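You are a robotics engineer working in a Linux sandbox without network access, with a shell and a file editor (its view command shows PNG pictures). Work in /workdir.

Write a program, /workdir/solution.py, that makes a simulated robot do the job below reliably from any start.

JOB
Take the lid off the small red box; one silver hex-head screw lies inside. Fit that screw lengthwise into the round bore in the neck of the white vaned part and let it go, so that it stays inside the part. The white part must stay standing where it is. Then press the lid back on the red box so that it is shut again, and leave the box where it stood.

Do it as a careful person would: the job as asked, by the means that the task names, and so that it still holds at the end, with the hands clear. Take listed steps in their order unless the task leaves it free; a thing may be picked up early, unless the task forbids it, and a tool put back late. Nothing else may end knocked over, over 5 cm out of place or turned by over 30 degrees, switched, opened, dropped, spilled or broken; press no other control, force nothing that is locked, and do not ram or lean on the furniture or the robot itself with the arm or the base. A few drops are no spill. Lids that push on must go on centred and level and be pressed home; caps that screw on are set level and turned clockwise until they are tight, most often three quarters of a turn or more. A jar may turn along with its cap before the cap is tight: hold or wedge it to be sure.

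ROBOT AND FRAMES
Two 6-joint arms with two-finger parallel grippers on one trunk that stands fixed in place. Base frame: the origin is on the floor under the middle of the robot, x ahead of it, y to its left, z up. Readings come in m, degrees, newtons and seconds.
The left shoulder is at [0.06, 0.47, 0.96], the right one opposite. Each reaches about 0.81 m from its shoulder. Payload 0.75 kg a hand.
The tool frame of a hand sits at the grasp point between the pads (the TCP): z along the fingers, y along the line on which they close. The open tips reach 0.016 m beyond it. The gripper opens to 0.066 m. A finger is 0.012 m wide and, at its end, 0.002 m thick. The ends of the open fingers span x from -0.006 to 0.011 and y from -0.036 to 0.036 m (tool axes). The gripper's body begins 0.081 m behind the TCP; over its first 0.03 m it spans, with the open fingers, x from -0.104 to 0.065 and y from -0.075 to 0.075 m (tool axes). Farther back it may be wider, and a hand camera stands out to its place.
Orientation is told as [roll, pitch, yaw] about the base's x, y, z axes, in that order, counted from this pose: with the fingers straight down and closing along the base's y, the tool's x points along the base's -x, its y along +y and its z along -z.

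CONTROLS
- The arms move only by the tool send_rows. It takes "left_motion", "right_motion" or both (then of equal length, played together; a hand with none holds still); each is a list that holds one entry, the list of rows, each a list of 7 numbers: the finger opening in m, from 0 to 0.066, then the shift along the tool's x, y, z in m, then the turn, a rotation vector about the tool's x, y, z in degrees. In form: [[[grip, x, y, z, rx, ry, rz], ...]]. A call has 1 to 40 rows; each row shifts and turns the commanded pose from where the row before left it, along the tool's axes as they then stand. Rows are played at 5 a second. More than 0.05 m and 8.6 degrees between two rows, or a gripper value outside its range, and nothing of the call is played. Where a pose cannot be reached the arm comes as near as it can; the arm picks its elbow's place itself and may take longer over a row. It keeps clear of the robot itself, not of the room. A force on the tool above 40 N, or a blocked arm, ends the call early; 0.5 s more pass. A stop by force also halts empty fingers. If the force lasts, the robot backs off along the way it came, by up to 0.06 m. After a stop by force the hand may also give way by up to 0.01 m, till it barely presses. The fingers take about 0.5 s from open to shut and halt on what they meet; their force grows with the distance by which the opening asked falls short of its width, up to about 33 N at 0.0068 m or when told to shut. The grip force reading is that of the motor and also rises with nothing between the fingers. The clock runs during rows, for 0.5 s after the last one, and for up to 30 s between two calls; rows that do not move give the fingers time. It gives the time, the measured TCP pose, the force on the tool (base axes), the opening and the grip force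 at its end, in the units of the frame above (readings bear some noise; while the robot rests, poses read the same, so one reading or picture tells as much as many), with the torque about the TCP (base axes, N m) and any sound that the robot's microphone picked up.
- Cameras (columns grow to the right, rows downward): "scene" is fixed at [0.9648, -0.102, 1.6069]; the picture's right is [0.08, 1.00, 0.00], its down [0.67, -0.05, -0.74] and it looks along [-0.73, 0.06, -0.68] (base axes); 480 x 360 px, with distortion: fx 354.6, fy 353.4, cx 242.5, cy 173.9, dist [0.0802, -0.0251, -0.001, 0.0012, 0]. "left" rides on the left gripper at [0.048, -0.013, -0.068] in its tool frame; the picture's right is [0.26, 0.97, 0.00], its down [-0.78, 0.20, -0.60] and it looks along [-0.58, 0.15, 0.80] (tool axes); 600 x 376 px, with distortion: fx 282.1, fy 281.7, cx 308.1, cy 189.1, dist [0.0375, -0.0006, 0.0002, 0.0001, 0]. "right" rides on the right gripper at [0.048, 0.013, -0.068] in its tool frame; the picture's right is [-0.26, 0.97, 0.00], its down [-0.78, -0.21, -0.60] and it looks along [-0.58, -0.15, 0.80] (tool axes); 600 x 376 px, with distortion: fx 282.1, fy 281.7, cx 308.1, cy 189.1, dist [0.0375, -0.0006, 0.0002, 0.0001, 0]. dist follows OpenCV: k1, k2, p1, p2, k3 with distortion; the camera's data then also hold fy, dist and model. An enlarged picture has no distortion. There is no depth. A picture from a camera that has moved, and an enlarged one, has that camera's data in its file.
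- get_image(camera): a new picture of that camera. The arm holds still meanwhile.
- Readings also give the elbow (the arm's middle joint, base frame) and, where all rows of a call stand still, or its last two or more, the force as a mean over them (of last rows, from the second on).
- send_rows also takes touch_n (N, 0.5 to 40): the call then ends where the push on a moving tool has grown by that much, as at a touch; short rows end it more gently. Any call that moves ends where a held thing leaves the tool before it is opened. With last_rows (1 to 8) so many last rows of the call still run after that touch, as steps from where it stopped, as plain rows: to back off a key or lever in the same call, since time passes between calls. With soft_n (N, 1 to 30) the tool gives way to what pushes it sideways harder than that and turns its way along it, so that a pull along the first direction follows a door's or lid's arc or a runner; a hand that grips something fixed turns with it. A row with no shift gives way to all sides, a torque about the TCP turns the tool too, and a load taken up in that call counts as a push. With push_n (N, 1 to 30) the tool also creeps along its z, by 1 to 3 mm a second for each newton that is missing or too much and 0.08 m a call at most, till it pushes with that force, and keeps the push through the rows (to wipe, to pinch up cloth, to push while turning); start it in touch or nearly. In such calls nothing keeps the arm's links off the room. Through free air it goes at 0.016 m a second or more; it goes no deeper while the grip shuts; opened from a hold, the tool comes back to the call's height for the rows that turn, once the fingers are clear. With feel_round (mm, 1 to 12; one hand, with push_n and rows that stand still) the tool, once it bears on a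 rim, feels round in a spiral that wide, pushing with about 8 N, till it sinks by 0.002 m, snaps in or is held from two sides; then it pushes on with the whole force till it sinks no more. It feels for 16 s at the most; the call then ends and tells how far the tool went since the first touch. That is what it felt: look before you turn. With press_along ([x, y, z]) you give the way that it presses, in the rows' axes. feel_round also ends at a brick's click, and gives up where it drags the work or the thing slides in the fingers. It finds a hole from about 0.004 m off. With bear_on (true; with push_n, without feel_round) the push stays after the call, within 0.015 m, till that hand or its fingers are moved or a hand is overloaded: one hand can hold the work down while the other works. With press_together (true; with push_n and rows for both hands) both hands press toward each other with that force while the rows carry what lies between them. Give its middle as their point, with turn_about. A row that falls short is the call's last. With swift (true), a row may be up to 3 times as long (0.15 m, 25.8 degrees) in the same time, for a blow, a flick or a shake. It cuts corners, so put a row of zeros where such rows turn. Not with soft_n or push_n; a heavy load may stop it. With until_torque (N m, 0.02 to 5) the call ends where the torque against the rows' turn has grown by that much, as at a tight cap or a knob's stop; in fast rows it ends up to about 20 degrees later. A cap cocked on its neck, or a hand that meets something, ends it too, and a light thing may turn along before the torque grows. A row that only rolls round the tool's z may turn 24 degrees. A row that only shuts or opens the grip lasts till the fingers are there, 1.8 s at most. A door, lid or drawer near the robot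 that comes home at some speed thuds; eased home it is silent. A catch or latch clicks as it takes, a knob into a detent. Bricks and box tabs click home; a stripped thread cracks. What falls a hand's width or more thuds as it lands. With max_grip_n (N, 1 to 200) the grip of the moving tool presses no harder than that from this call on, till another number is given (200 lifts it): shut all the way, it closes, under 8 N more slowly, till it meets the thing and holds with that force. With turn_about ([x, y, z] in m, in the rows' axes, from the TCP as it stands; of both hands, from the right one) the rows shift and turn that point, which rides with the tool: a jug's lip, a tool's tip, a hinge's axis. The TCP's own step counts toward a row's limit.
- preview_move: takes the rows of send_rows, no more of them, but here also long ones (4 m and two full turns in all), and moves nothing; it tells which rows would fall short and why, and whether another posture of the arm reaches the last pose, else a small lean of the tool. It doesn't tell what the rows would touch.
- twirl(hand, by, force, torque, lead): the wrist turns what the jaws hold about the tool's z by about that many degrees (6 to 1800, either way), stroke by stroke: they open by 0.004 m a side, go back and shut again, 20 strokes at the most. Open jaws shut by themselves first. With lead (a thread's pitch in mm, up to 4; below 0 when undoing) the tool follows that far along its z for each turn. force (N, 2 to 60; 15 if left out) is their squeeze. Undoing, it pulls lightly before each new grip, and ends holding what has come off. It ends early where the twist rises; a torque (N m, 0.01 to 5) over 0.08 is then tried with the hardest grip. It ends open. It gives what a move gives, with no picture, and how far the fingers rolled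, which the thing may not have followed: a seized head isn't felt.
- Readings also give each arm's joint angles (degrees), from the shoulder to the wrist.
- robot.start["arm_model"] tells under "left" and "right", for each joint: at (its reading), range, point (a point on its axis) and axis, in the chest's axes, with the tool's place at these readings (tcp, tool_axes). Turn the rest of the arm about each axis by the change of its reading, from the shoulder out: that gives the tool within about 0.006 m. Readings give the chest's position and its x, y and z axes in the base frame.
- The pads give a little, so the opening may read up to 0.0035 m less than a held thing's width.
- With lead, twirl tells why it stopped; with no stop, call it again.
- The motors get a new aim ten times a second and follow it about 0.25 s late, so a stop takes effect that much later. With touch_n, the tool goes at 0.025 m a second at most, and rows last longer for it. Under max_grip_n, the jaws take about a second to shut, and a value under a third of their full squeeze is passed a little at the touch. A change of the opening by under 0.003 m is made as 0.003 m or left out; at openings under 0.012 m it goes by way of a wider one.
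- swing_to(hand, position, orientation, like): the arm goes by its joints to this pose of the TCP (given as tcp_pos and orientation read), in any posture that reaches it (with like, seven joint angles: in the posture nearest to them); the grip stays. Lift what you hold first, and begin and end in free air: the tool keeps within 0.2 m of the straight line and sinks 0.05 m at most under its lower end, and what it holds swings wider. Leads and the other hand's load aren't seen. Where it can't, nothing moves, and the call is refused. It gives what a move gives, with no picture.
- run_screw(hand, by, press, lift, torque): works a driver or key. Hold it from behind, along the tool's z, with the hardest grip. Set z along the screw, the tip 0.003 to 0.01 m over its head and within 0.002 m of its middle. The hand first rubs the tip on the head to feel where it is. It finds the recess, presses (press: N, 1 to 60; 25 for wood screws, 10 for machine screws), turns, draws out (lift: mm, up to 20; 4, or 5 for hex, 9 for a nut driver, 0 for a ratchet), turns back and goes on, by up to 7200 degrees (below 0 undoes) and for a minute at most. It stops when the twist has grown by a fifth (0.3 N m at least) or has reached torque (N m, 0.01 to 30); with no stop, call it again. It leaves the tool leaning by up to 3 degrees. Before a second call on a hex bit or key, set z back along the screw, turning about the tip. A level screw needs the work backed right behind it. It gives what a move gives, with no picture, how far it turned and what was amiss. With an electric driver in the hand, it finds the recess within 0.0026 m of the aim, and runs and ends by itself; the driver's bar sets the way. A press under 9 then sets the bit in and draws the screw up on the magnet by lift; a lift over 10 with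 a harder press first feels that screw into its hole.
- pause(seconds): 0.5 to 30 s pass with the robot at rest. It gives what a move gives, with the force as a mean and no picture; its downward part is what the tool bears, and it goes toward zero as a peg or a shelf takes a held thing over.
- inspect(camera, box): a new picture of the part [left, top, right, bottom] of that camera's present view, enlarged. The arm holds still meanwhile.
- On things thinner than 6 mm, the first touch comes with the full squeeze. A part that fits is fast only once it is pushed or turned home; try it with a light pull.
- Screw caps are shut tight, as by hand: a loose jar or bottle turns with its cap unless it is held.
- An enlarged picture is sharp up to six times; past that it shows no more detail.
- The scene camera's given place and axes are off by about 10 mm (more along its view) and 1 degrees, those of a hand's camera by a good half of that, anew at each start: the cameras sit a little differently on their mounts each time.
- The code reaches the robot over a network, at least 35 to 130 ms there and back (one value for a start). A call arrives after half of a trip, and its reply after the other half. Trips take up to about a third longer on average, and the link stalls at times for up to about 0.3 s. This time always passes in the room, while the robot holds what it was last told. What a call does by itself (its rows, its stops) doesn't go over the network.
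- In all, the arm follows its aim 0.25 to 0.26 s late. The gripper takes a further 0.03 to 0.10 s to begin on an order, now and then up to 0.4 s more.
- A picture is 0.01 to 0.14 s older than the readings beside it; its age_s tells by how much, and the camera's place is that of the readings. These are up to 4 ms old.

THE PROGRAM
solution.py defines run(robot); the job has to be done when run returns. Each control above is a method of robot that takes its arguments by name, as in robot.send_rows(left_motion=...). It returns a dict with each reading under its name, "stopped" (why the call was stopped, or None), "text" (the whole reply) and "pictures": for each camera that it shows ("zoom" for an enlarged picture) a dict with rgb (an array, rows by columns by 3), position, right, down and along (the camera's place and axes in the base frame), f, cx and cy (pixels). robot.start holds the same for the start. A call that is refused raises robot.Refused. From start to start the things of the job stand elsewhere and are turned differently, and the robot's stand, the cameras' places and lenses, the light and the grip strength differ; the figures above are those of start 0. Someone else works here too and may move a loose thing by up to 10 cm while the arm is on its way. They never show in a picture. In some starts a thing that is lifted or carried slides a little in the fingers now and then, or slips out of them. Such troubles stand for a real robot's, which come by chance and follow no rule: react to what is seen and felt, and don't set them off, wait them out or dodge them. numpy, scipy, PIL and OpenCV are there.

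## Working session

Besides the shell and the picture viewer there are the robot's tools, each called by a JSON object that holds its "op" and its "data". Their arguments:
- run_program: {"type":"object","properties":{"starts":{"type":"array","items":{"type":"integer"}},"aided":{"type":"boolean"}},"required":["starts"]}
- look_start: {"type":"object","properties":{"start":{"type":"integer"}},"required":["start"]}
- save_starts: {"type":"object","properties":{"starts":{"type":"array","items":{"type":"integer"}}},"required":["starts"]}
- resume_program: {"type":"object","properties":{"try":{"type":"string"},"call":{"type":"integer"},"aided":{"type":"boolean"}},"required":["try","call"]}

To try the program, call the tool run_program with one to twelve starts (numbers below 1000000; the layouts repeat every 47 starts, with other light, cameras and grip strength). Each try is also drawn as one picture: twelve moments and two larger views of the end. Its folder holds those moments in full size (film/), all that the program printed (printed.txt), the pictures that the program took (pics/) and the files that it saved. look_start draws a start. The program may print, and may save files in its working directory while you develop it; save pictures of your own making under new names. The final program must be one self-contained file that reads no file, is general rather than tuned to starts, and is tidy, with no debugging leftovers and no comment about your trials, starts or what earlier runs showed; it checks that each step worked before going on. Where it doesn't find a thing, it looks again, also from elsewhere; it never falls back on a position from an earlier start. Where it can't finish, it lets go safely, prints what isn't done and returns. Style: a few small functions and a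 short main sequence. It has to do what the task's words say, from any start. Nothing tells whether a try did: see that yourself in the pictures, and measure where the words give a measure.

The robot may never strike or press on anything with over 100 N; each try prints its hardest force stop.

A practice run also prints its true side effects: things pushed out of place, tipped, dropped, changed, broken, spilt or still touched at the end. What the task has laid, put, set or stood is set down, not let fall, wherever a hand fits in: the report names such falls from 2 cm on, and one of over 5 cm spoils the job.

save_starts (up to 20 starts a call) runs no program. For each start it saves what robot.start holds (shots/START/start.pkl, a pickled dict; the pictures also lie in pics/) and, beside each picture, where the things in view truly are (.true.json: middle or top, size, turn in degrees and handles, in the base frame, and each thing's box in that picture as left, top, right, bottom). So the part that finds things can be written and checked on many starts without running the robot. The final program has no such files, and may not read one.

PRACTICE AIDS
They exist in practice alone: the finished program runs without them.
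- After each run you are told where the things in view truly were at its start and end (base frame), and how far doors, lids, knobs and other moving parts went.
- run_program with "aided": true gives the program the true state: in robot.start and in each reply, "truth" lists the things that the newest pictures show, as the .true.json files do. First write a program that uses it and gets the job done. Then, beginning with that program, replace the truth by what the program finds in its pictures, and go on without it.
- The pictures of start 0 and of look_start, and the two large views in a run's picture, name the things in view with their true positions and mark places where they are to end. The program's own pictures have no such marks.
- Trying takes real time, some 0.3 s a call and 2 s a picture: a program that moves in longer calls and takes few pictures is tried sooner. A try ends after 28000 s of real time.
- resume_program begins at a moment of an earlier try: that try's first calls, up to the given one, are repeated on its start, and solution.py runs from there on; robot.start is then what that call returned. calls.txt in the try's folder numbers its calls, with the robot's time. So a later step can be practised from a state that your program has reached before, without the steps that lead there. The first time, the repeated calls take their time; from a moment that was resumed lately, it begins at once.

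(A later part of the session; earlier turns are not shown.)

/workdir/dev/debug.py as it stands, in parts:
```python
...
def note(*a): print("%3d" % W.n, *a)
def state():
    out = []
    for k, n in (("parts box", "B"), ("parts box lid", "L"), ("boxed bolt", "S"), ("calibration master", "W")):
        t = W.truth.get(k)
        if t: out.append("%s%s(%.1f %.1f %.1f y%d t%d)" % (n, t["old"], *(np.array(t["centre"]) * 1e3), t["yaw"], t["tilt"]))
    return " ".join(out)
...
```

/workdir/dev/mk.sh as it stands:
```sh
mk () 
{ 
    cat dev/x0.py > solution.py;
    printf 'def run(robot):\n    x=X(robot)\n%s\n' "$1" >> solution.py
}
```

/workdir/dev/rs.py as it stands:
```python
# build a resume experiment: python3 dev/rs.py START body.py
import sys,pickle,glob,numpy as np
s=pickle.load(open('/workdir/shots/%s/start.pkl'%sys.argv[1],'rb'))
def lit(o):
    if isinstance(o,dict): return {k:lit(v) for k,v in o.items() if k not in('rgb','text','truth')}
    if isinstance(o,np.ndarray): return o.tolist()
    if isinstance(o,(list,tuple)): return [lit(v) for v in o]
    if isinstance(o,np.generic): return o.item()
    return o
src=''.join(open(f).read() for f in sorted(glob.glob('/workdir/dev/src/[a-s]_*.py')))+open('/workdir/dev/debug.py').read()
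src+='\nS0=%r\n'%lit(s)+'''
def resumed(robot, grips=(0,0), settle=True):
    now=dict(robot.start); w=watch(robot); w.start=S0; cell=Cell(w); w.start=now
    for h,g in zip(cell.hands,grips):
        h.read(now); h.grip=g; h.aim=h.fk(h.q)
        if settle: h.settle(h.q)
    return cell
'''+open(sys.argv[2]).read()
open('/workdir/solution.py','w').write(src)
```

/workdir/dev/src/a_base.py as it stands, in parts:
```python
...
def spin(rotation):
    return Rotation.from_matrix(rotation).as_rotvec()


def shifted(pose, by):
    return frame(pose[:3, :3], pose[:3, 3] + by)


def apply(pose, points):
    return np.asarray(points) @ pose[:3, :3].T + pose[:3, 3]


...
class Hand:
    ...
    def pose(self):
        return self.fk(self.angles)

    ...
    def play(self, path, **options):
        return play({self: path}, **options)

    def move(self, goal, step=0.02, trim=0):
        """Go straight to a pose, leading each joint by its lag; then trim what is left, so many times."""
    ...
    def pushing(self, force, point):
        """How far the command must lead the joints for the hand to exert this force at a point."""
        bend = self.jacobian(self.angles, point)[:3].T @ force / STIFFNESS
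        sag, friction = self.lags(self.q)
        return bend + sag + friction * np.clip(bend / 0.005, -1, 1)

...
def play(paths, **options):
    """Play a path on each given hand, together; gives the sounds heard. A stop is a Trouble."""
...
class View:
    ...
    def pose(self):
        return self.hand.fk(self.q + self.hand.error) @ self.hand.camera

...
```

{"op": "resume_program", "data": {"try": "025_start1", "call": 66, "aided": true}}

```text
start 1: the program ran to its end; ended at 200 s after 12 calls; force stops 0; side effects: red box is still touched; red box/cap is still touched; picture: runs/048_start1/film.png
truly, at the start (base frame, m): parts box middle [0.38, -0.11, 0.802], turned -90.0 degrees; calibration master middle [0.433, 0.131, 0.86], turned 160.0 degrees; parts box lid middle [0.38, -0.11, 0.835], turned -90.0 degrees; wing nut middle [0.32, 0.24, 0.79], turned -90.0 degrees; swirler casting middle [0.56, -0.135, 0.86], turned 170.0 degrees; swirler casting middle [0.57, 0.005, 0.86], turned -170.0 degrees
truly, at the end (base frame, m): parts box middle [0.396, -0.106, 0.806], turned -83.0 degrees; calibration master middle [0.433, 0.131, 0.86], turned 160.0 degrees; parts box lid middle [0.396, -0.104, 0.839], turned -83.0 degrees; swirler casting middle [0.56, -0.135, 0.86], turned 170.0 degrees; swirler casting middle [0.57, 0.005, 0.86], turned -170.0 degrees; wing nut middle [0.32, 0.24, 0.79], turned -90.0 degrees; blue component rack middle [0.735, -0.185, 0.83], turned -90.0 degrees; swirler casting middle [0.735, -0.308, 0.864], turned 180.0 degrees
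 l (0, 0, -2) r (0, 0, -2) |L [-0.1  0.9 -3.4] [-7.  28.4  7.9] |R [0.9 0.9 0.4] [  5.1 -11.5  -4.8] box(389 -109 806 y-89 t1) lid(388 -109 839 y-89 t1) [] 
 l (0, 0, -2) r (0, 0, -2) |L [-0.4  1.1 -6.3] [-7.9 28.7  8.3] |R [1.6 1.5 0.8] [  4.4 -13.7  -4.5] box(389 -109 806 y-89 t1) lid(389 -108 839 y-89 t1) [] 
 l (0, 0, -2) r (0, 0, -2) |L [-0.5  1.8 -9.2] [-5.9 25.3  6.4] |R [2.1 2.3 0.9] [ 7.8 -9.9 -2.3] box(390 -108 806 y-89 t2) lid(390 -107 839 y-89 t2) [] 
 l (0, 0, -2) r (0, 0, -2) |L [ -0.7   1.8 -12.6] [-6.8 28.1  7.9] |R [3.1 2.8 1.1] [ 9.  -8.9 -0.5] box(391 -108 806 y-89 t2) lid(390 -107 839 y-89 t2) [] 
 l (0, 0, -2) r (0, 0, -2) |L [ -2.4   0.3 -14.9] [-8.6 24.8  6.3] |R [5.7 4.3 3.2] [  1.6 -17.1   0.3] box(394 -108 807 y-84 t5) lid(393 -105 840 y-84 t5) [] 
 l (0, 0, -2) r (0, 0, -2) |L [ -2.8   0.4 -16.6] [-7.  24.7  7.1] |R [5.6 4.4 3.3] [  4.7 -13.6   1.4] box(394 -108 807 y-84 t5) lid(393 -105 840 y-84 t5) [] 
 l (0, 0, -2) r (0, 0, -2) |L [ -3.1   0.6 -18.6] [-8.7 25.5  6.5] |R [5.8 4.7 3.4] [  6.6 -12.7   4. ] box(394 -108 807 y-84 t5) lid(393 -105 840 y-84 t5) [] 
 l (0, 0, -2) r (0, 0, -2) |L [ -3.6   1.  -22.6] [-7.5 26.8  7.7] |R [6.4 5.3 3.3] [  7.  -10.4   5.3] box(395 -107 807 y-84 t5) lid(394 -104 840 y-84 t5) [] 
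 l (0, 0, -2) r (0, 0, -2) |L [ -3.4   0.9 -24. ] [-6.6 25.5  7.3] |R [6.9 5.3 2.8] [ 9.6 -9.6  7.2] box(395 -106 807 y-84 t4) lid(395 -104 839 y-84 t4) [] 
 l (0, 0, -2) r (0, 0, -2) |L [ -3.    0.8 -24.5] [-9.8 28.2  8.9] |R [7.1 5.5 2.8] [  4.3 -13.4   7.7] box(395 -106 807 y-84 t4) lid(395 -104 839 y-84 t4) [] 
 l (0, 0, -2) r (0, 0, -2) |L [ -2.2   1.2 -24.3] [-12.1  30.8  11.4] |R [7.6 5.6 2.7] [  6.5 -13.9   9.9] box(396 -106 806 y-83 t4) lid(395 -104 839 y-83 t4) [] 
 l (0, 0, -2) r (0, 0, -2) |L [ -0.6   1.4 -24.7] [-13.2  33.9  13.6] |R [8.7 5.6 2.4] [  9.1 -11.6  12.3] box(396 -106 806 y-83 t4) lid(396 -104 839 y-83 t4) []
```

```bash
cd /workdir; . dev/mk.sh; mk "    for i in range(3):
        if x.go(l=(0,-3,-1)): return
    for i in range(12):
        if x.go(r=(0,0.5,2),l=(0,0,-0.5)): break"
```

```text
(no output)
```

{"op": "resume_program", "data": {"try": "022_start1", "call": 63, "aided": true}}

```text
start 1: the program ran to its end; ended at 199 s after 15 calls; force stops 0; side effects: red box is still touched; red box/cap is still touched; picture: runs/049_start1/film.png
truly, at the start (base frame, m): parts box middle [0.38, -0.11, 0.802], turned -90.0 degrees; calibration master middle [0.433, 0.131, 0.86], turned 160.0 degrees; parts box lid middle [0.38, -0.11, 0.835], turned -90.0 degrees; wing nut middle [0.32, 0.24, 0.79], turned -90.0 degrees; swirler casting middle [0.56, -0.135, 0.86], turned 170.0 degrees; swirler casting middle [0.57, 0.005, 0.86], turned -170.0 degrees
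truly, at the end (base frame, m): parts box middle [0.384, -0.119, 0.815], turned -90.0 degrees; calibration master middle [0.433, 0.131, 0.86], turned 160.0 degrees; parts box lid middle [0.384, -0.118, 0.847], turned -90.0 degrees; swirler casting middle [0.56, -0.135, 0.86], turned 170.0 degrees; swirler casting middle [0.57, 0.005, 0.86], turned -170.0 degrees; wing nut middle [0.32, 0.24, 0.79], turned -90.0 degrees; blue component rack middle [0.735, -0.185, 0.83], turned -90.0 degrees; swirler casting middle [0.735, -0.308, 0.864], turned 180.0 degrees
 l (0, -3, -1) r (0, 0, 0) |L [ 1.7 -0.9 -2.5] [-7.8 21.6  6.8] |R [ 0.7 -1.   0. ] [ 2.3 -1.8 -0.3] box(383 -114 803 y-90 t0) lid(383 -114 835 y-90 t0) [] 
 l (0, -3, -1) r (0, 0, 0) |L [ 2.7 -2.1 -4.6] [-9.2 22.3  6.4] |R [ 1.4 -2.   0.2] [ 3.5 -2.2  1.8] box(384 -115 803 y-90 t0) lid(384 -115 835 y-90 t0) [] 
 l (0, -3, -1) r (0, 0, 0) |L [ 3.9 -3.  -6.8] [-8.9 24.4  5.2] |R [ 1.8 -2.9  0.2] [ 2.9 -3.2  0.5] box(385 -116 803 y-90 t0) lid(385 -116 836 y-90 t0) [] 
 l (0, 0, -0.5) r (0, 0.5, 2) |L [ 3.2 -4.4 -6.4] [-9.4 23.   6.2] |R [ 1.9 -3.9  0.5] [-1.  -7.5 -1.2] box(384 -117 803 y-90 t0) lid(384 -117 836 y-90 t1) [] 
 l (0, 0, -0.5) r (0, 0.5, 2) |L [ 2.2 -5.4 -6.3] [-8.6 17.6  7.1] |R [ 1.3 -4.4  0.7] [ -4.8 -11.1  -3.8] box(384 -118 803 y-90 t1) lid(384 -118 836 y-90 t1) [] 
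 l (0, 0, -0.5) r (0, 0.5, 2) |L [ 1.4 -6.2 -7. ] [-8.2 19.5  6.3] |R [ 0.8 -4.9  1.1] [ -6.4 -13.2  -4.5] box(383 -119 804 y-90 t1) lid(383 -118 837 y-90 t1) [] 
 l (0, 0, -0.5) r (0, 0.5, 2) |L [ 0.9 -6.6 -7. ] [-7.5 19.   7.7] |R [ 0.5 -6.   1.5] [ -5.6 -11.9  -5.2] box(383 -120 804 y-90 t1) lid(383 -119 837 y-90 t1) [] 
 l (0, 0, -0.5) r (0, 0.5, 2) |L [ 0.9 -6.7 -7.5] [-7.6 17.3  6.9] |R [ 0.4 -5.8  2.1] [ -4.3 -11.5  -5.1] box(383 -120 805 y-90 t1) lid(383 -119 838 y-90 t1) [] 
 l (0, 0, -0.5) r (0, 0.5, 2) |L [ 0.8 -6.7 -8.4] [-6.6 17.1  7.3] |R [ 0.7 -5.7  3.8] [ -5.3 -12.9  -5.4] box(383 -120 806 y-90 t2) lid(383 -119 839 y-90 t2) [] 
 l (0, 0, -0.5) r (0, 0.5, 2) |L [ 0.7 -6.7 -9.3] [-5.9 16.5  7.3] |R [ 1.2 -5.4  5.5] [ 0.1 -6.7 -4.5] box(383 -119 808 y-90 t2) lid(384 -119 841 y-90 t2) [] 
 l (0, 0, -0.5) r (0, 0.5, 2) |L [ 0.8 -6.9 -9.2] [-5.7 15.5  7. ] |R [ 0.9 -5.6  6. ] [ -4.1 -11.5  -5.7] box(383 -120 809 y-90 t2) lid(384 -119 841 y-90 t2) [] 
 l (0, 0, -0.5) r (0, 0.5, 2) |L [  0.7  -7.1 -10.6] [-6.3 16.7  7.8] |R [ 0.9 -5.4  7.6] [ -3.7 -10.4  -7.3] box(383 -119 810 y-90 t2) lid(384 -118 843 y-90 t2) [] 
 l (0, 0, -0.5) r (0, 0.5, 2) |L [  0.8  -7.1 -11. ] [-5.1 15.8  8.4] |R [ 1.4 -5.2  9.3] [ -3.5 -12.3  -7.3] box(384 -119 812 y-90 t2) lid(384 -118 845 y-90 t2) [] 
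 l (0, 0, -0.5) r (0, 0.5, 2) |L [  0.9  -7.3 -11. ] [-4.6 16.5  6.9] |R [ 1.  -5.2 10. ] [ -1.6 -10.   -8.2] box(383 -120 813 y-90 t2) lid(384 -118 845 y-90 t2) [] 
 l (0, 0, -0.5) r (0, 0.5, 2) |L [  0.9  -7.  -11.5] [-5.7 15.3  7.2] |R [ 1.7 -5.1 12. ] [ -3.5 -12.2  -7.3] box(384 -119 815 y-90 t2) lid(384 -118 847 y-90 t2) []
```

```bash
cd /workdir; cat > dev/t.py <<'EOF'
N=7
def run(robot):
    cell=resumed(robot); B,A=cell.hands
    a0,b0=A.pose,B.pose
    B.move(shifted(b0,0.010*Y+0.004*Z),0.005); A.move(shifted(a0,-0.003*Z),0.004,trim=1)
    B.move(shifted(b0,0.002*Y+0.002*Z),0.004,trim=1); note('at',state())
    rest={h:h.q for h in cell.hands}; point=apply(B.pose,TIP); a1=A.pose
    def show(*a): note(*a,(apply(B.pose,TIP)-point)*1e3,(A.pose-a1)[:3,3]*1e3,np.degrees(spin(A.pose[:3,:3]@a1[:3,:3].T)),state())
    for push,a,b in [(N/2,-3,-2),(N,-3,-4),(N,-3,-5),(N,-3,-6)]+[(N,a,-6) for a in (-1,0,1,2,3,4,5,6)]:
        f={A:push*Y+a*Z,B:-push*Y+b*Z}
        heard=play({h:np.linspace(h.command,rest[h]+h.pushing(f[h],point),3)[1:] for h in f})
        show(push,a,b,heard)
        if 'pop' in heard: return
EOF
python3 dev/rs.py 1 dev/t.py
```

```text
(no output)
```

{"op": "resume_program", "data": {"try": "025_start1", "call": 63, "aided": true}}

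```text
start 1: the program ran to its end; ended at 203 s after 19 calls; force stops 0; side effects: red box was pushed out of place; red box is still touched; red box/cap is still touched; picture: runs/050_start1/film.png
truly, at the start (base frame, m): parts box middle [0.38, -0.11, 0.802], turned -90.0 degrees; calibration master middle [0.433, 0.131, 0.86], turned 160.0 degrees; parts box lid middle [0.38, -0.11, 0.835], turned -90.0 degrees; wing nut middle [0.32, 0.24, 0.79], turned -90.0 degrees; swirler casting middle [0.56, -0.135, 0.86], turned 170.0 degrees; swirler casting middle [0.57, 0.005, 0.86], turned -170.0 degrees
truly, at the end (base frame, m): parts box middle [0.384, -0.103, 0.811], turned -84.0 degrees; calibration master middle [0.433, 0.131, 0.86], turned 160.0 degrees; parts box lid middle [0.384, -0.098, 0.844], turned -84.0 degrees; swirler casting middle [0.56, -0.135, 0.86], turned 170.0 degrees; swirler casting middle [0.57, 0.005, 0.86], turned -170.0 degrees; wing nut middle [0.32, 0.24, 0.79], turned -90.0 degrees; blue component rack middle [0.735, -0.185, 0.83], turned -90.0 degrees; swirler casting middle [0.735, -0.308, 0.864], turned 180.0 degrees
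  7 at B(382.0 -111.0 802.0 y-90 t0) L(382.0 -111.0 835.0 y-90 t0) W(433.0 131.0 860.0 y160 t0)
  8 3.5 -3 -2  [-1.7 -0.8 -0.2] [ 0.1  0.8 -0.1] [ 0.1 -0.1  0.1] B(382.0 -110.0 802.0 y-90 t0) L(382.0 -110.0 835.0 y-90 t0) W(433.0 131.0 860.0 y160 t0)
  9 7 -3 -4  [-3.2  0.8 -7.9] [0.5 2.3 0.2] [ 0.4 -0.2  0.3] B(383.0 -108.0 803.0 y-89 t0) L(383.0 -109.0 836.0 y-89 t0) W(433.0 131.0 860.0 y160 t0)
 10 7 -3 -5  [ -4.6   1.  -11.6] [0.5 2.6 0.3] [ 0.4 -0.2  0.5] B(383.0 -108.0 803.0 y-89 t0) L(383.0 -108.0 836.0 y-89 t0) W(433.0 131.0 860.0 y160 t0)
 11 7 -3 -6  [ -5.9   1.8 -13.9] [0.4 3.2 0.3] [ 0.5 -0.2  0.6] B(383.0 -107.0 803.0 y-89 t0) L(383.0 -108.0 836.0 y-89 t0) W(433.0 131.0 860.0 y160 t0)
 12 7 -1 -6  [ -6.2   2.1 -14.6] [1.2 3.6 0.3] [ 0.6 -0.5  0.5] B(384.0 -107.0 803.0 y-89 t0) L(384.0 -107.0 836.0 y-89 t0) W(433.0 131.0 860.0 y160 t0)
 13 7 0 -6  [ -6.    2.5 -15.1] [2.3 3.8 0.8] [ 0.7 -0.8  0.6] B(385.0 -107.0 803.0 y-89 t1) L(384.0 -107.0 836.0 y-89 t1) W(433.0 131.0 860.0 y160 t0)
 14 7 1 -6  [ -5.6   3.1 -15.5] [2.8 4.2 1.2] [ 0.9 -0.9  0.6] B(385.0 -106.0 803.0 y-89 t1) L(385.0 -106.0 836.0 y-89 t1) W(433.0 131.0 860.0 y160 t0)
 15 7 2 -6  [ -5.5   3.4 -15.9] [3.3 4.7 2.5] [ 0.9 -0.9  0.7] B(386.0 -106.0 805.0 y-89 t1) L(385.0 -106.0 838.0 y-89 t1) W(433.0 131.0 860.0 y160 t0)
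 16 7 3 -6  [ -4.8   4.3 -16.3] [5.3 4.9 4.7] [ 1.4 -1.4  0.8] B(388.0 -105.0 807.0 y-89 t1) L(388.0 -105.0 840.0 y-89 t1) W(433.0 131.0 860.0 y160 t0)
 17 7 4 -6  [ -4.8   4.6 -16.7] [5.4 5.  5.1] [ 1.4 -1.4  0.8] B(388.0 -105.0 807.0 y-89 t1) L(388.0 -105.0 840.0 y-89 t1) W(433.0 131.0 860.0 y160 t0)
 18 7 5 -6  [ -4.8   4.7 -17. ] [5.7 5.3 5.8] [ 1.5 -1.4  0.8] B(388.0 -104.0 808.0 y-89 t1) L(388.0 -105.0 841.0 y-89 t1) W(433.0 131.0 860.0 y160 t0)
 19 7 6 -6  [ -8.6   2.8 -17.4] [ 4.1 12.8 13.3] [ 3.1 -2.   0.3] B(384.0 -103.0 811.0 y-84 t9) L(384.0 -98.0 843.0 y-84 t9) W(433.0 131.0 860.0 y160 t0)
```

```bash
cd /workdir; . dev/mk.sh; mk "    x.g['left']=0.066
    for d in (20,40,70):
        R=x.R('right'); u=(R.T@np.array([0,0,d/1e3])).tolist()
        r=robot.send_rows(right_motion=[[[0,*u,0,0,0],[0]*7,[0]*7]],swift=True); x.S.update(r)
        if x.go(tag=str([l for l in r['text'].splitlines() if 'heard' in l])) or 'pop' in r['text']: return
        x.go(r=(0,0,-d-4),n=8); x.go(r=(0,0,4))"
```

```text
(no output)
```

{"op": "resume_program", "data": {"try": "022_start1", "call": 54, "aided": true}}

```text
start 1: the program ran to its end; ended at 179 s after 12 calls; force stops 0; side effects: red box/cap is still touched; picture: runs/051_start1/film.png
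truly, at the start (base frame, m): parts box middle [0.38, -0.11, 0.802], turned -90.0 degrees; calibration master middle [0.433, 0.131, 0.86], turned 160.0 degrees; parts box lid middle [0.38, -0.11, 0.835], turned -90.0 degrees; wing nut middle [0.32, 0.24, 0.79], turned -90.0 degrees; swirler casting middle [0.56, -0.135, 0.86], turned 170.0 degrees; swirler casting middle [0.57, 0.005, 0.86], turned -170.0 degrees
truly, at the end (base frame, m): parts box middle [0.387, -0.104, 0.808], turned -90.0 degrees; calibration master middle [0.433, 0.131, 0.86], turned 160.0 degrees; parts box lid middle [0.387, -0.105, 0.841], turned -90.0 degrees; swirler casting middle [0.56, -0.135, 0.86], turned 170.0 degrees; swirler casting middle [0.57, 0.005, 0.86], turned -170.0 degrees; wing nut middle [0.32, 0.24, 0.79], turned -90.0 degrees; blue component rack middle [0.735, -0.185, 0.83], turned -90.0 degrees; swirler casting middle [0.735, -0.308, 0.864], turned 180.0 degrees
[] l (0, 0, 0) r (0, 0, 0) |L [0. 0. 0.] [ 0.6 -0.1  0.6] |R [-2.5 -2.9  6.3] [ 1.6  1.  -9.4] box(377 -114 809 y-90 t1) lid(378 -113 842 y-90 t1) [] 
 l (0, 0, 0) r (0, 0, -24) |L [0. 0. 0.] [ 1.2 -0.5 -0.4] |R [3.2 3.1 4.6] [1.6 2.2 4.5] box(384 -106 807 y-90 t1) lid(384 -107 840 y-90 t1) [] 
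 l (0, 0, 0) r (0, 0, 4) |L [0. 0. 0.] [ 0.8 -0.3 -0.5] |R [2.7 2.6 4.3] [-1.  -0.5  0.5] box(384 -107 807 y-90 t1) lid(383 -108 840 y-90 t1) [] 
[] l (0, 0, 0) r (0, 0, 0) |L [-0.1  0.   0.1] [ 0.3 -0.6  0. ] |R [-0.1 -0.9 27.7] [ 0.1  0.6 -9.3] box(380 -112 830 y-90 t1) lid(380 -111 863 y-90 t1) [] 
 l (0, 0, 0) r (0, 0, -44) |L [-0.1  0.   0.1] [ 1.4 -0.6 -0.5] |R [4.1 3.7 5. ] [1.9 2.7 5.8] box(385 -106 807 y-90 t1) lid(385 -106 840 y-90 t1) [] 
 l (0, 0, 0) r (0, 0, 4) |L [-0.1  0.   0.1] [ 1.1 -0.4  0.5] |R [3.6 3.2 4.5] [-4.8 -4.5 -0.2] box(384 -107 807 y-90 t1) lid(384 -107 840 y-90 t1) [] 
[] l (0, 0, 0) r (0, 0, 0) |L [-0.1  0.   0.1] [ 1.7 -0.2  0.6] |R [ 0.9 -1.  60.1] [-0.1  0.2 -9.3] box(381 -112 863 y-90 t1) lid(382 -111 896 y-90 t1) [] 
 l (0, 0, 0) r (0, 0, -74) |L [-0.1  0.   0.2] [ 0.8 -1.4  0.7] |R [6.3 5.3 6.1] [1.9 3.  5.3] box(387 -104 808 y-90 t1) lid(387 -105 841 y-90 t1) [] 
 l (0, 0, 0) r (0, 0, 4) |L [-0.1  0.   0.2] [ 0.1 -0.3 -0.3] |R [6.1 5.1 5.9] [2.5 1.7 0.5] box(387 -104 808 y-90 t1) lid(387 -105 841 y-90 t1) []
```

```bash
cd /workdir; python3 - <<'EOF'
import cv2,glob,numpy as np
fs=sorted(glob.glob('runs/035_start1/pics/*_left.png'))
G=[cv2.GaussianBlur(np.log(cv2.imread(f).astype(np.float32)[...,[1,2]].mean(2)+10),(0,0),0.8) for f in fs]
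def shift(a,b,box):
    x0,y0,x1,y1=box; w=np.eye(2,3,dtype=np.float32); w[0,2]=x0; w[1,2]=y0
    try: _,w=cv2.findTransformECC(a[y0:y1,x0:x1].copy(),b,w,cv2.MOTION_TRANSLATION,(3,100,1e-6),None,1)
    except Exception as e: return np.array([np.nan]*2)
    return w[:,2]-[x0,y0]
np.set_printoptions(precision=2,suppress=True,linewidth=200)
B={'bottomL':(135,85,165,115),'bottomR':(340,40,370,70),'lidR':(392,158,412,182),'casting':(440,90,500,150),'tip':(280,125,312,150)}
print(list(B))
for g in G: print(*[shift(G[0],g,b) for b in B.values()])
EOF
```

```text
['bottomL', 'bottomR', 'lidR', 'casting', 'tip']
[0. 0.] [0. 0.] [0. 0.] [0. 0.] [0. 0.]
[-0.26 -0.14] [-0.18 -0.44] [-0.07 -0.25] [ 0.17 -0.35] [0.06 0.08]
[-0.31 -0.42] [-0.35 -0.61] [ 0.05 -0.5 ] [ 0.38 -0.63] [0.02 0.  ]
[ 0.21 -0.64] [-0.01 -0.87] [ 0.34 -0.62] [ 0.43 -0.8 ] [0.09 0.05]
[-0.06 -0.5 ] [-0.15 -0.85] [ 0.34 -0.6 ] [ 0.53 -0.95] [0.12 0.06]
[2.22 1.95] [ 0.99 -0.78] [1.68 0.57] [ 0.57 -1.  ] [0.05 0.04]
[3.19 1.49] [ 1.48 -0.86] [2.26 0.76] [ 0.57 -0.95] [0.05 0.03]
[ 2.62 -0.22] [ 1.67 -1.99] [nan nan] [ 1.13 -1.07] [ 0.1  -0.04]
```

```bash
cd /workdir; ls; ls dev dev/src; wc -l dev/src/*; cat dev/src/a_base.py
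```

```text
dev
pics
runs
shots
solution.py
start0
dev:
V.pkl
a1.py
a2.py
a3.py
a4.py
a5.py
a6.py
b1.py
b2.py
b3.py
b4.py
b5.py
b6.py
b7.py
build.sh
cal_021_start0.pkl
cal_021_start1.pkl
cal_021_start10.pkl
cal_021_start17.pkl
cal_021_start21.pkl
cal_021_start27.pkl
cal_021_start3.pkl
cal_021_start33.pkl
cal_021_start42.pkl
cal_021_start43.pkl
cal_021_start5.pkl
d1.py
d2.py
debug.py
e1.py
e10.py
e11.py
e12.py
e13.py
e14.py
e15.py
e2.py
e3.py
e4.py
e5.py
e6.py
e7.py
e8.py
e9.py
ed.py
geo.py
hands.png
kin.py
lay.py
lib0.py
lib1.py
lk.py
mk.sh
mont.py
off.py
p1.py
p2.py
pall.sh
rs.py
scenes0.png
scenes1.png
scenes2.png
src
t.py
t_collect.py
v.png
vis.py
x0.py

dev/src:
a_base.py
b_see.py
c_room.py
d_plan.py
e_look.py
f_job.py
  340 dev/src/a_base.py
  238 dev/src/b_see.py
  159 dev/src/c_room.py
  120 dev/src/d_plan.py
  113 dev/src/e_look.py
  222 dev/src/f_job.py
 1192 total
"""Open the red box, drop its screw into the bore of the white part, and shut the box again."""
from itertools import permutations, product

import cv2
import numpy as np
from numpy.linalg import inv, norm
from scipy.ndimage import distance_transform_edt, map_coordinates
from scipy.optimize import least_squares
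from scipy.spatial import cKDTree
from scipy.spatial.transform import Rotation

TABLE = 0.78                          # height of the bench; all lengths in m
BOX = np.array([0.0375, 0.055, 0.045])    # half width, half length, height
LID = np.array([0.0395, 0.057, 0.003])
HANDLE = np.array([0.005, 0.025, 0.020])
FLOOR, WALL = 0.004, 0.003            # thickness of the box's floor and walls
SCREW, HEAD = 0.058, 0.017            # the screw's length, and its head across the flats
PART_TOP, NECK, BORE = TABLE + 0.16, 0.029, 0.0215
OPEN = 0.066
TIP = np.array([0.003, 0.0, 0.016])   # middle of the fingertips in the tool frame
X, Y, Z = np.eye(3)
DOWN = np.diag([-1.0, 1.0, -1.0])     # the tool's axes with the fingers straight down
NOTHING = np.zeros((0, 3))
STIFFNESS = np.degrees([2.9, 4.3, 4.5, 1.05, 0.95, 1.0])    # of the joints, in N m/rad


class Trouble(Exception):
    """A step did not work out; it may be tried again."""


# ---------------------------------------------------------------- geometry

def frame(rotation=np.eye(3), position=(0, 0, 0)):
    pose = np.eye(4)
    pose[:3, :3], pose[:3, 3] = rotation, position
    return pose


def turn(axis, degrees):
    return cv2.Rodrigues(np.radians(degrees) * np.asarray(axis, float))[0]


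def spin(rotation):
    return Rotation.from_matrix(rotation).as_rotvec()


def shifted(pose, by):
    return frame(pose[:3, :3], pose[:3, 3] + by)


def apply(pose, points):
    return np.asarray(points) @ pose[:3, :3].T + pose[:3, 3]


def standing(x, y, yaw=0.0, z=TABLE):
    return frame(turn(Z, yaw), (x, y, z))


def yaw_of(pose):
    return np.degrees(np.arctan2(pose[1, 0], pose[0, 0]))


def distance(a, b):
    return norm(a[:3, 3] - b[:3, 3])


def pointing(azimuth, lean, roll=0.0):
    """Tool axes with the fingers leaning out of the vertical toward an azimuth."""
    return turn(Z, azimuth) @ turn(Y, -lean) @ DOWN @ turn(Z, roll)


def tip_at(rotation, point):
    return frame(rotation, point - rotation @ TIP)


def between(a, b, share):
    w = spin(a[:3, :3].T @ b[:3, :3])
    return frame(a[:3, :3] @ cv2.Rodrigues(w * share)[0], a[:3, 3] + share * (b[:3, 3] - a[:3, 3]))


def steps(a, b, length, degrees):
    angle = np.degrees(norm(spin(a[:3, :3].T @ b[:3, :3])))
    n = int(max(distance(a, b) / length, angle / degrees)) + 1
    return [between(a, b, (i + 1) / n) for i in range(n)]


# ---------------------------------------------------------------- the arms

class Hand:
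    """One arm. q is what its motors read; pose is where the tool truly is, once calibrated."""

    def __init__(self, robot, name):
        self.robot, self.name = robot, name
        model, joints = robot.start["arm_model"][name], [0, 1, 3, 4, 5, 6]
        chest = frame(np.transpose(robot.start["chest axes"]), robot.start["chest position"])
        self.points = apply(chest, np.array(model["point"])[joints])
        axes = np.array(model["axis"])[joints] @ chest[:3, :3].T
        self.axes = axes / norm(axes, axis=1, keepdims=True)
        self.twists = np.zeros((6, 4, 4))
        self.twists[:, :3, :3] = np.cross(np.eye(3), self.axes[:, None])
        self.twists[:, :3, 3] = np.cross(self.points, self.axes)
        self.rest = np.radians(model["at"])[joints]
        self.limits = np.radians(model["range"])[joints]
        self.tool = chest @ frame(Rotation.from_matrix(np.transpose(model["tool_axes"])).as_matrix(), model["tcp"])
        self.side = np.sign(self.points[1, 1])
        self.error = self.usual_error = np.zeros(6)
        self.read(robot.start)
        self.aim, self.grip, self.load = self.fk(self.q), OPEN, NOTHING
        self.mount = inv(self.aim) @ camera_pose(robot.start["pictures"][name])
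        self.camera = self.mount

    def links(self, q):
        a = (q - self.rest)[:, None, None]
        links = np.eye(4) + np.sin(a) * self.twists + (1 - np.cos(a)) * (self.twists @ self.twists)
        for i in range(1, 6):
            links[i] = links[i - 1] @ links[i]
        return links

    def fk(self, q):
        return self.links(q)[5] @ self.tool

    def pivots(self, q):
        links = self.links(q)
        rotate = lambda v: np.einsum("nij,nj->ni", links[:, :3, :3], v)
        return rotate(self.points) + links[:, :3, 3], rotate(self.axes)

    def jacobian(self, q, point):
        points, axes = self.pivots(q)
        return np.vstack([np.cross(axes, point - points).T, axes.T])

    def ik(self, goal, q):
        for _ in range(40):
            pose = self.fk(q)
            miss = np.r_[goal[:3, 3] - pose[:3, 3], spin(goal[:3, :3] @ pose[:3, :3].T)]
            if norm(miss) < 1e-5:
                break
            J = self.jacobian(q, pose[:3, 3])
            step = np.linalg.solve(J.T @ J + 1e-5 * np.eye(6), J.T @ miss)
            q = q + step * min(1, 0.4 / np.abs(step).max())
        return q

    def lags(self, q):
        """How far each joint rests from its command under the hand's weight, and trails it by friction."""
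        load = self.jacobian(q, apply(self.fk(q), -0.13 * Z))[2]
        return (np.radians([0, 0.27, -0.38, 0, 0, 0] + [0, 3.6, 0, 6, 2.8, 0] * load),
                np.radians([0.21, 0.17, 0.54, 0.18, 0.3, 0.25] + [0, 2.26, 0, 3.2, 0, 0] * np.abs(load)))

    def reaches(self, goal):
        return 0.25 < norm(goal[:3, 3] - 0.2 * goal[:3, 2] - self.points[1]) < 0.592

    def azimuth(self, point):
        return np.degrees(np.arctan2(point[1] - self.points[1, 1], point[0] - self.points[1, 0]))

    def posture(self, goal):
        """True joint angles for a pose, elbow up and forearm little rolled; None if there are none."""
        if not self.reaches(goal):
            return None
        base = np.radians(self.azimuth(goal[:3, 3] - 0.2 * goal[:3, 2])) * self.axes[0, 2]
        for bend, roll in product((1.0, -0.5), (0, 2, -2)):
            q = self.ik(goal, np.array([base, 0.4, 1.4, 0, bend, roll]))
            if np.cos(q[3]) < 0:
                q[3:] = q[3] + np.pi, -q[4], q[5] + np.pi
            q = (q + np.pi) % (2 * np.pi) - np.pi
            if np.abs(self.fk(q) - goal).max() < 1e-3 and q[2] > 0.3:
                return q if np.all((self.limits - (q - self.usual_error)[:, None]) * [-1, 1] > 0.1) else None
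        return None

    def read(self, reply):
        value = lambda key: reply[f"{self.name}_{key}"]
        rotation = Rotation.from_euler("xyz", value("orientation"), degrees=True).as_matrix() @ DOWN
        self.q = self.ik(frame(rotation, value("tcp_pos")), np.radians(np.delete(value("joint angles"), 2)))
        self.width = value("width")

    @property
    def angles(self):
        return self.q + self.error

    @property
    def pose(self):
        return self.fk(self.angles)

    @property
    def command(self):
        return self.ik(self.aim, self.q)

    def settle(self, q):
        """Let the robot itself swing to these joint readings, so that the commanded pose is known again."""
        self.aim = self.fk(q)
        orientation = Rotation.from_matrix(self.aim[:3, :3] @ DOWN).as_euler("xyz", degrees=True)
        self.read(self.robot.swing_to(hand=self.name, position=self.aim[:3, 3].tolist(), orientation=orientation.tolist(),
                                      like=np.insert(np.degrees(q), 2, 0).tolist()))

    def rows(self, path):
        """Rows that lead the commanded pose along a path of joint angles."""
        rows = []
        for q in path:
            for pose in steps(self.aim, self.fk(q), 0.045, 8):
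                step, self.aim = inv(self.aim) @ pose, pose
                rows.append([self.grip, *step[:3, 3].tolist(), *np.degrees(spin(step[:3, :3])).tolist()])
        return rows

    def play(self, path, **options):
        return play({self: path}, **options)

    def move(self, goal, step=0.02, trim=0):
        """Go straight to a pose, leading each joint by its lag; then trim what is left, so many times."""
        q, lag, path = self.q, self.command - self.q, []
        for pose in steps(self.pose, goal, step, 250 * step):
            last, q = q, self.ik(pose, q + self.error) - self.error
            sag, friction = self.lags(q)
            lag = lag + np.clip(np.abs(q - last) / 7e-4, 0, 1) * (sag + friction * np.sign(q - last) - lag)
            path.append(q + lag)
        self.play(path)
        for _ in range(trim):
            if distance(self.pose, goal) < 0.0007:
                break
            miss, lag = q - self.q, self.command - self.q
            lead = np.where(miss > 0, np.maximum(lag, sag + 0.7 * friction), np.minimum(lag, sag - 0.7 * friction))
            self.play([np.where(np.abs(miss) > 5e-4, q + lead, self.q + lag)])

    def swing(self, *postures):
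        """Go by the joints through these postures."""
        path, last = [self.command], self.q
        for q in np.array(postures) - self.error:
            sag, friction = self.lags(q)
            end, last = q + sag + friction * np.sign(q - last), q
            path += list(np.linspace(path[-1], end, int(np.abs(end - path[-1]).sum() / 0.12) + 2)[1:])
        self.play(path[1:])

    def pushing(self, force, point):
        """How far the command must lead the joints for the hand to exert this force at a point."""
        bend = self.jacobian(self.angles, point)[:3].T @ force / STIFFNESS
        sag, friction = self.lags(self.q)
        return bend + sag + friction * np.clip(bend / 0.005, -1, 1)

    def relax(self):
        self.play([self.q + self.lags(self.q)[0]])

    def jaws(self, width):
        if width != self.grip:
            self.grip = width
            self.play([self.command])

    def look(self):
        return View(self.robot.get_image(camera=self.name)["pictures"][self.name], self)


def play(paths, **options):
    """Play a path on each given hand, together; gives the sounds heard. A stop is a Trouble."""
    rows = {hand: hand.rows(path) for hand, path in paths.items()}
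    count, heard = max(map(len, rows.values())), ""
    for hand in rows:
        rows[hand] += [[hand.grip] + [0.0] * 6] * (count - len(rows[hand]))
    for first in range(0, count, 40):
        reply = hand.robot.send_rows(**{f"{h.name}_motion": [r[first:first + 40]] for h, r in rows.items()}, **options)
        heard += " ".join(line for line in reply["text"].splitlines() if "heard" in line)
        for hand in rows:
            hand.read(reply)
            hand.aim = hand.fk(hand.q) if reply["stopped"] else hand.aim
        if reply["stopped"]:
            raise Trouble(reply["stopped"])
        if "out of reach" in reply["text"]:
            for hand in rows:
                hand.settle(hand.q)
            raise Trouble("an arm fell short of its way")
    return heard


# ---------------------------------------------------------------- pictures

def camera_pose(picture):
    axes = np.transpose([picture["right"], picture["down"], picture["along"]])
    return frame(Rotation.from_matrix(axes).as_matrix(), picture["position"])


class View:
    """A hand camera's picture, freed of distortion, with the joint angles at which it was taken."""

    def __init__(self, picture, hand):
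        f = picture["f"]
        self.K = np.array([[f, 0, picture["cx"]], [0, picture.get("fy", f), picture["cy"]], [0, 0, 1]])
        self.size = np.array(picture["rgb"].shape[1::-1])
        maps = cv2.initUndistortRectifyMap(self.K, np.array(picture.get("dist", [0.0] * 5)), None, self.K,
                                           self.size.tolist(), cv2.CV_32FC1)
        self.rgb = cv2.remap(picture["rgb"].astype(np.float32), *maps, cv2.INTER_LINEAR, borderMode=cv2.BORDER_REPLICATE)
        self.grey = cv2.GaussianBlur(self.rgb[..., 1], (0, 0), 0.7)
        self.valid = (np.min(maps, 0) > 2) & (maps[0] < self.size[0] - 3) & (maps[1] < self.size[1] - 3)
        self.hand, self.width = hand, hand.width
        self.q = hand.ik(camera_pose(picture) @ inv(hand.mount), hand.q)

    @property
    def pose(self):
        return self.hand.fk(self.q + self.hand.error) @ self.hand.camera

    def project(self, points, pose=None):
        p = apply(inv(self.pose if pose is None else pose), points) @ self.K.T
        return p[..., :2] / np.maximum(p[..., 2:], 0.005)

    def onto(self, pixels, z):
        """Where the rays of these pixels meet the level plane at height z."""
        pose = self.pose
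        rays = np.c_[pixels, np.ones(len(pixels))] @ (pose[:3, :3] @ inv(self.K)).T
        return pose[:3, 3] + rays * (z - pose[2, 3]) / np.minimum(rays[:, 2:], -1e-3)

    def covered(self, points, margin=2):
        """Mask of what a convex body, given by its points, covers of the picture."""
        mask, points = np.zeros(self.valid.shape, np.uint8), points[apply(inv(self.pose), points)[:, 2] > 0.015]
        if len(points) > 2:
            cv2.fillConvexPoly(mask, cv2.convexHull(self.project(points).astype(np.int32)), 1)
        return cv2.dilate(mask, np.ones((2 * margin + 1,) * 2)) > 0

    def clear(self, bodies=()):
        """Mask of the pixels that are hidden neither by this hand's fingers nor by the given bodies."""
        tool = self.pose @ inv(self.hand.camera)
        fingers = [self.covered(apply(tool, finger_points(self.width, [side]))) for side in (1, -1)]
        return self.valid & ~np.any(fingers + [self.covered(body, 6) for body in bodies], 0)


def sample(image, pixels, order=1):
    return map_coordinates(image.astype(np.float32), [pixels[..., 1], pixels[..., 0]], order=order)


def normals_of(tangents):
    return tangents[..., ::-1] * [1, -1] / (norm(tangents, axis=-1, keepdims=True) + 1e-9)


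def fit_edges(grey, usable, contour, x, spread):
    """Adjust x till a contour lies on dark-to-bright edges; gives x and the share of it that does."""
    first = x
    for reach in (5, 3, 2):
        pixels, normals = contour(x)
        probes = pixels[:, None] + normals[:, None] * np.arange(-reach, reach + 0.1, 0.25)[:, None]
        rise = sample(grey, probes + 0.7 * normals[:, None]) - sample(grey, probes - 0.7 * normals[:, None])
        found = probes[np.arange(len(pixels)), rise.argmax(1)]
        good = (rise.max(1) > 4) & (sample(usable, probes, 0).min(1) > 0)
        misses = lambda y: ((contour(y)[0] - found) * normals).sum(1)[good]
        x = least_squares(lambda y: np.r_[misses(y), 0.5 * (y - first) / spread], x,
                          loss="cauchy", f_scale=0.5, x_scale=spread, max_nfev=15).x
    return x, (np.abs(misses(x)) < 0.8).sum() / len(pixels)
```

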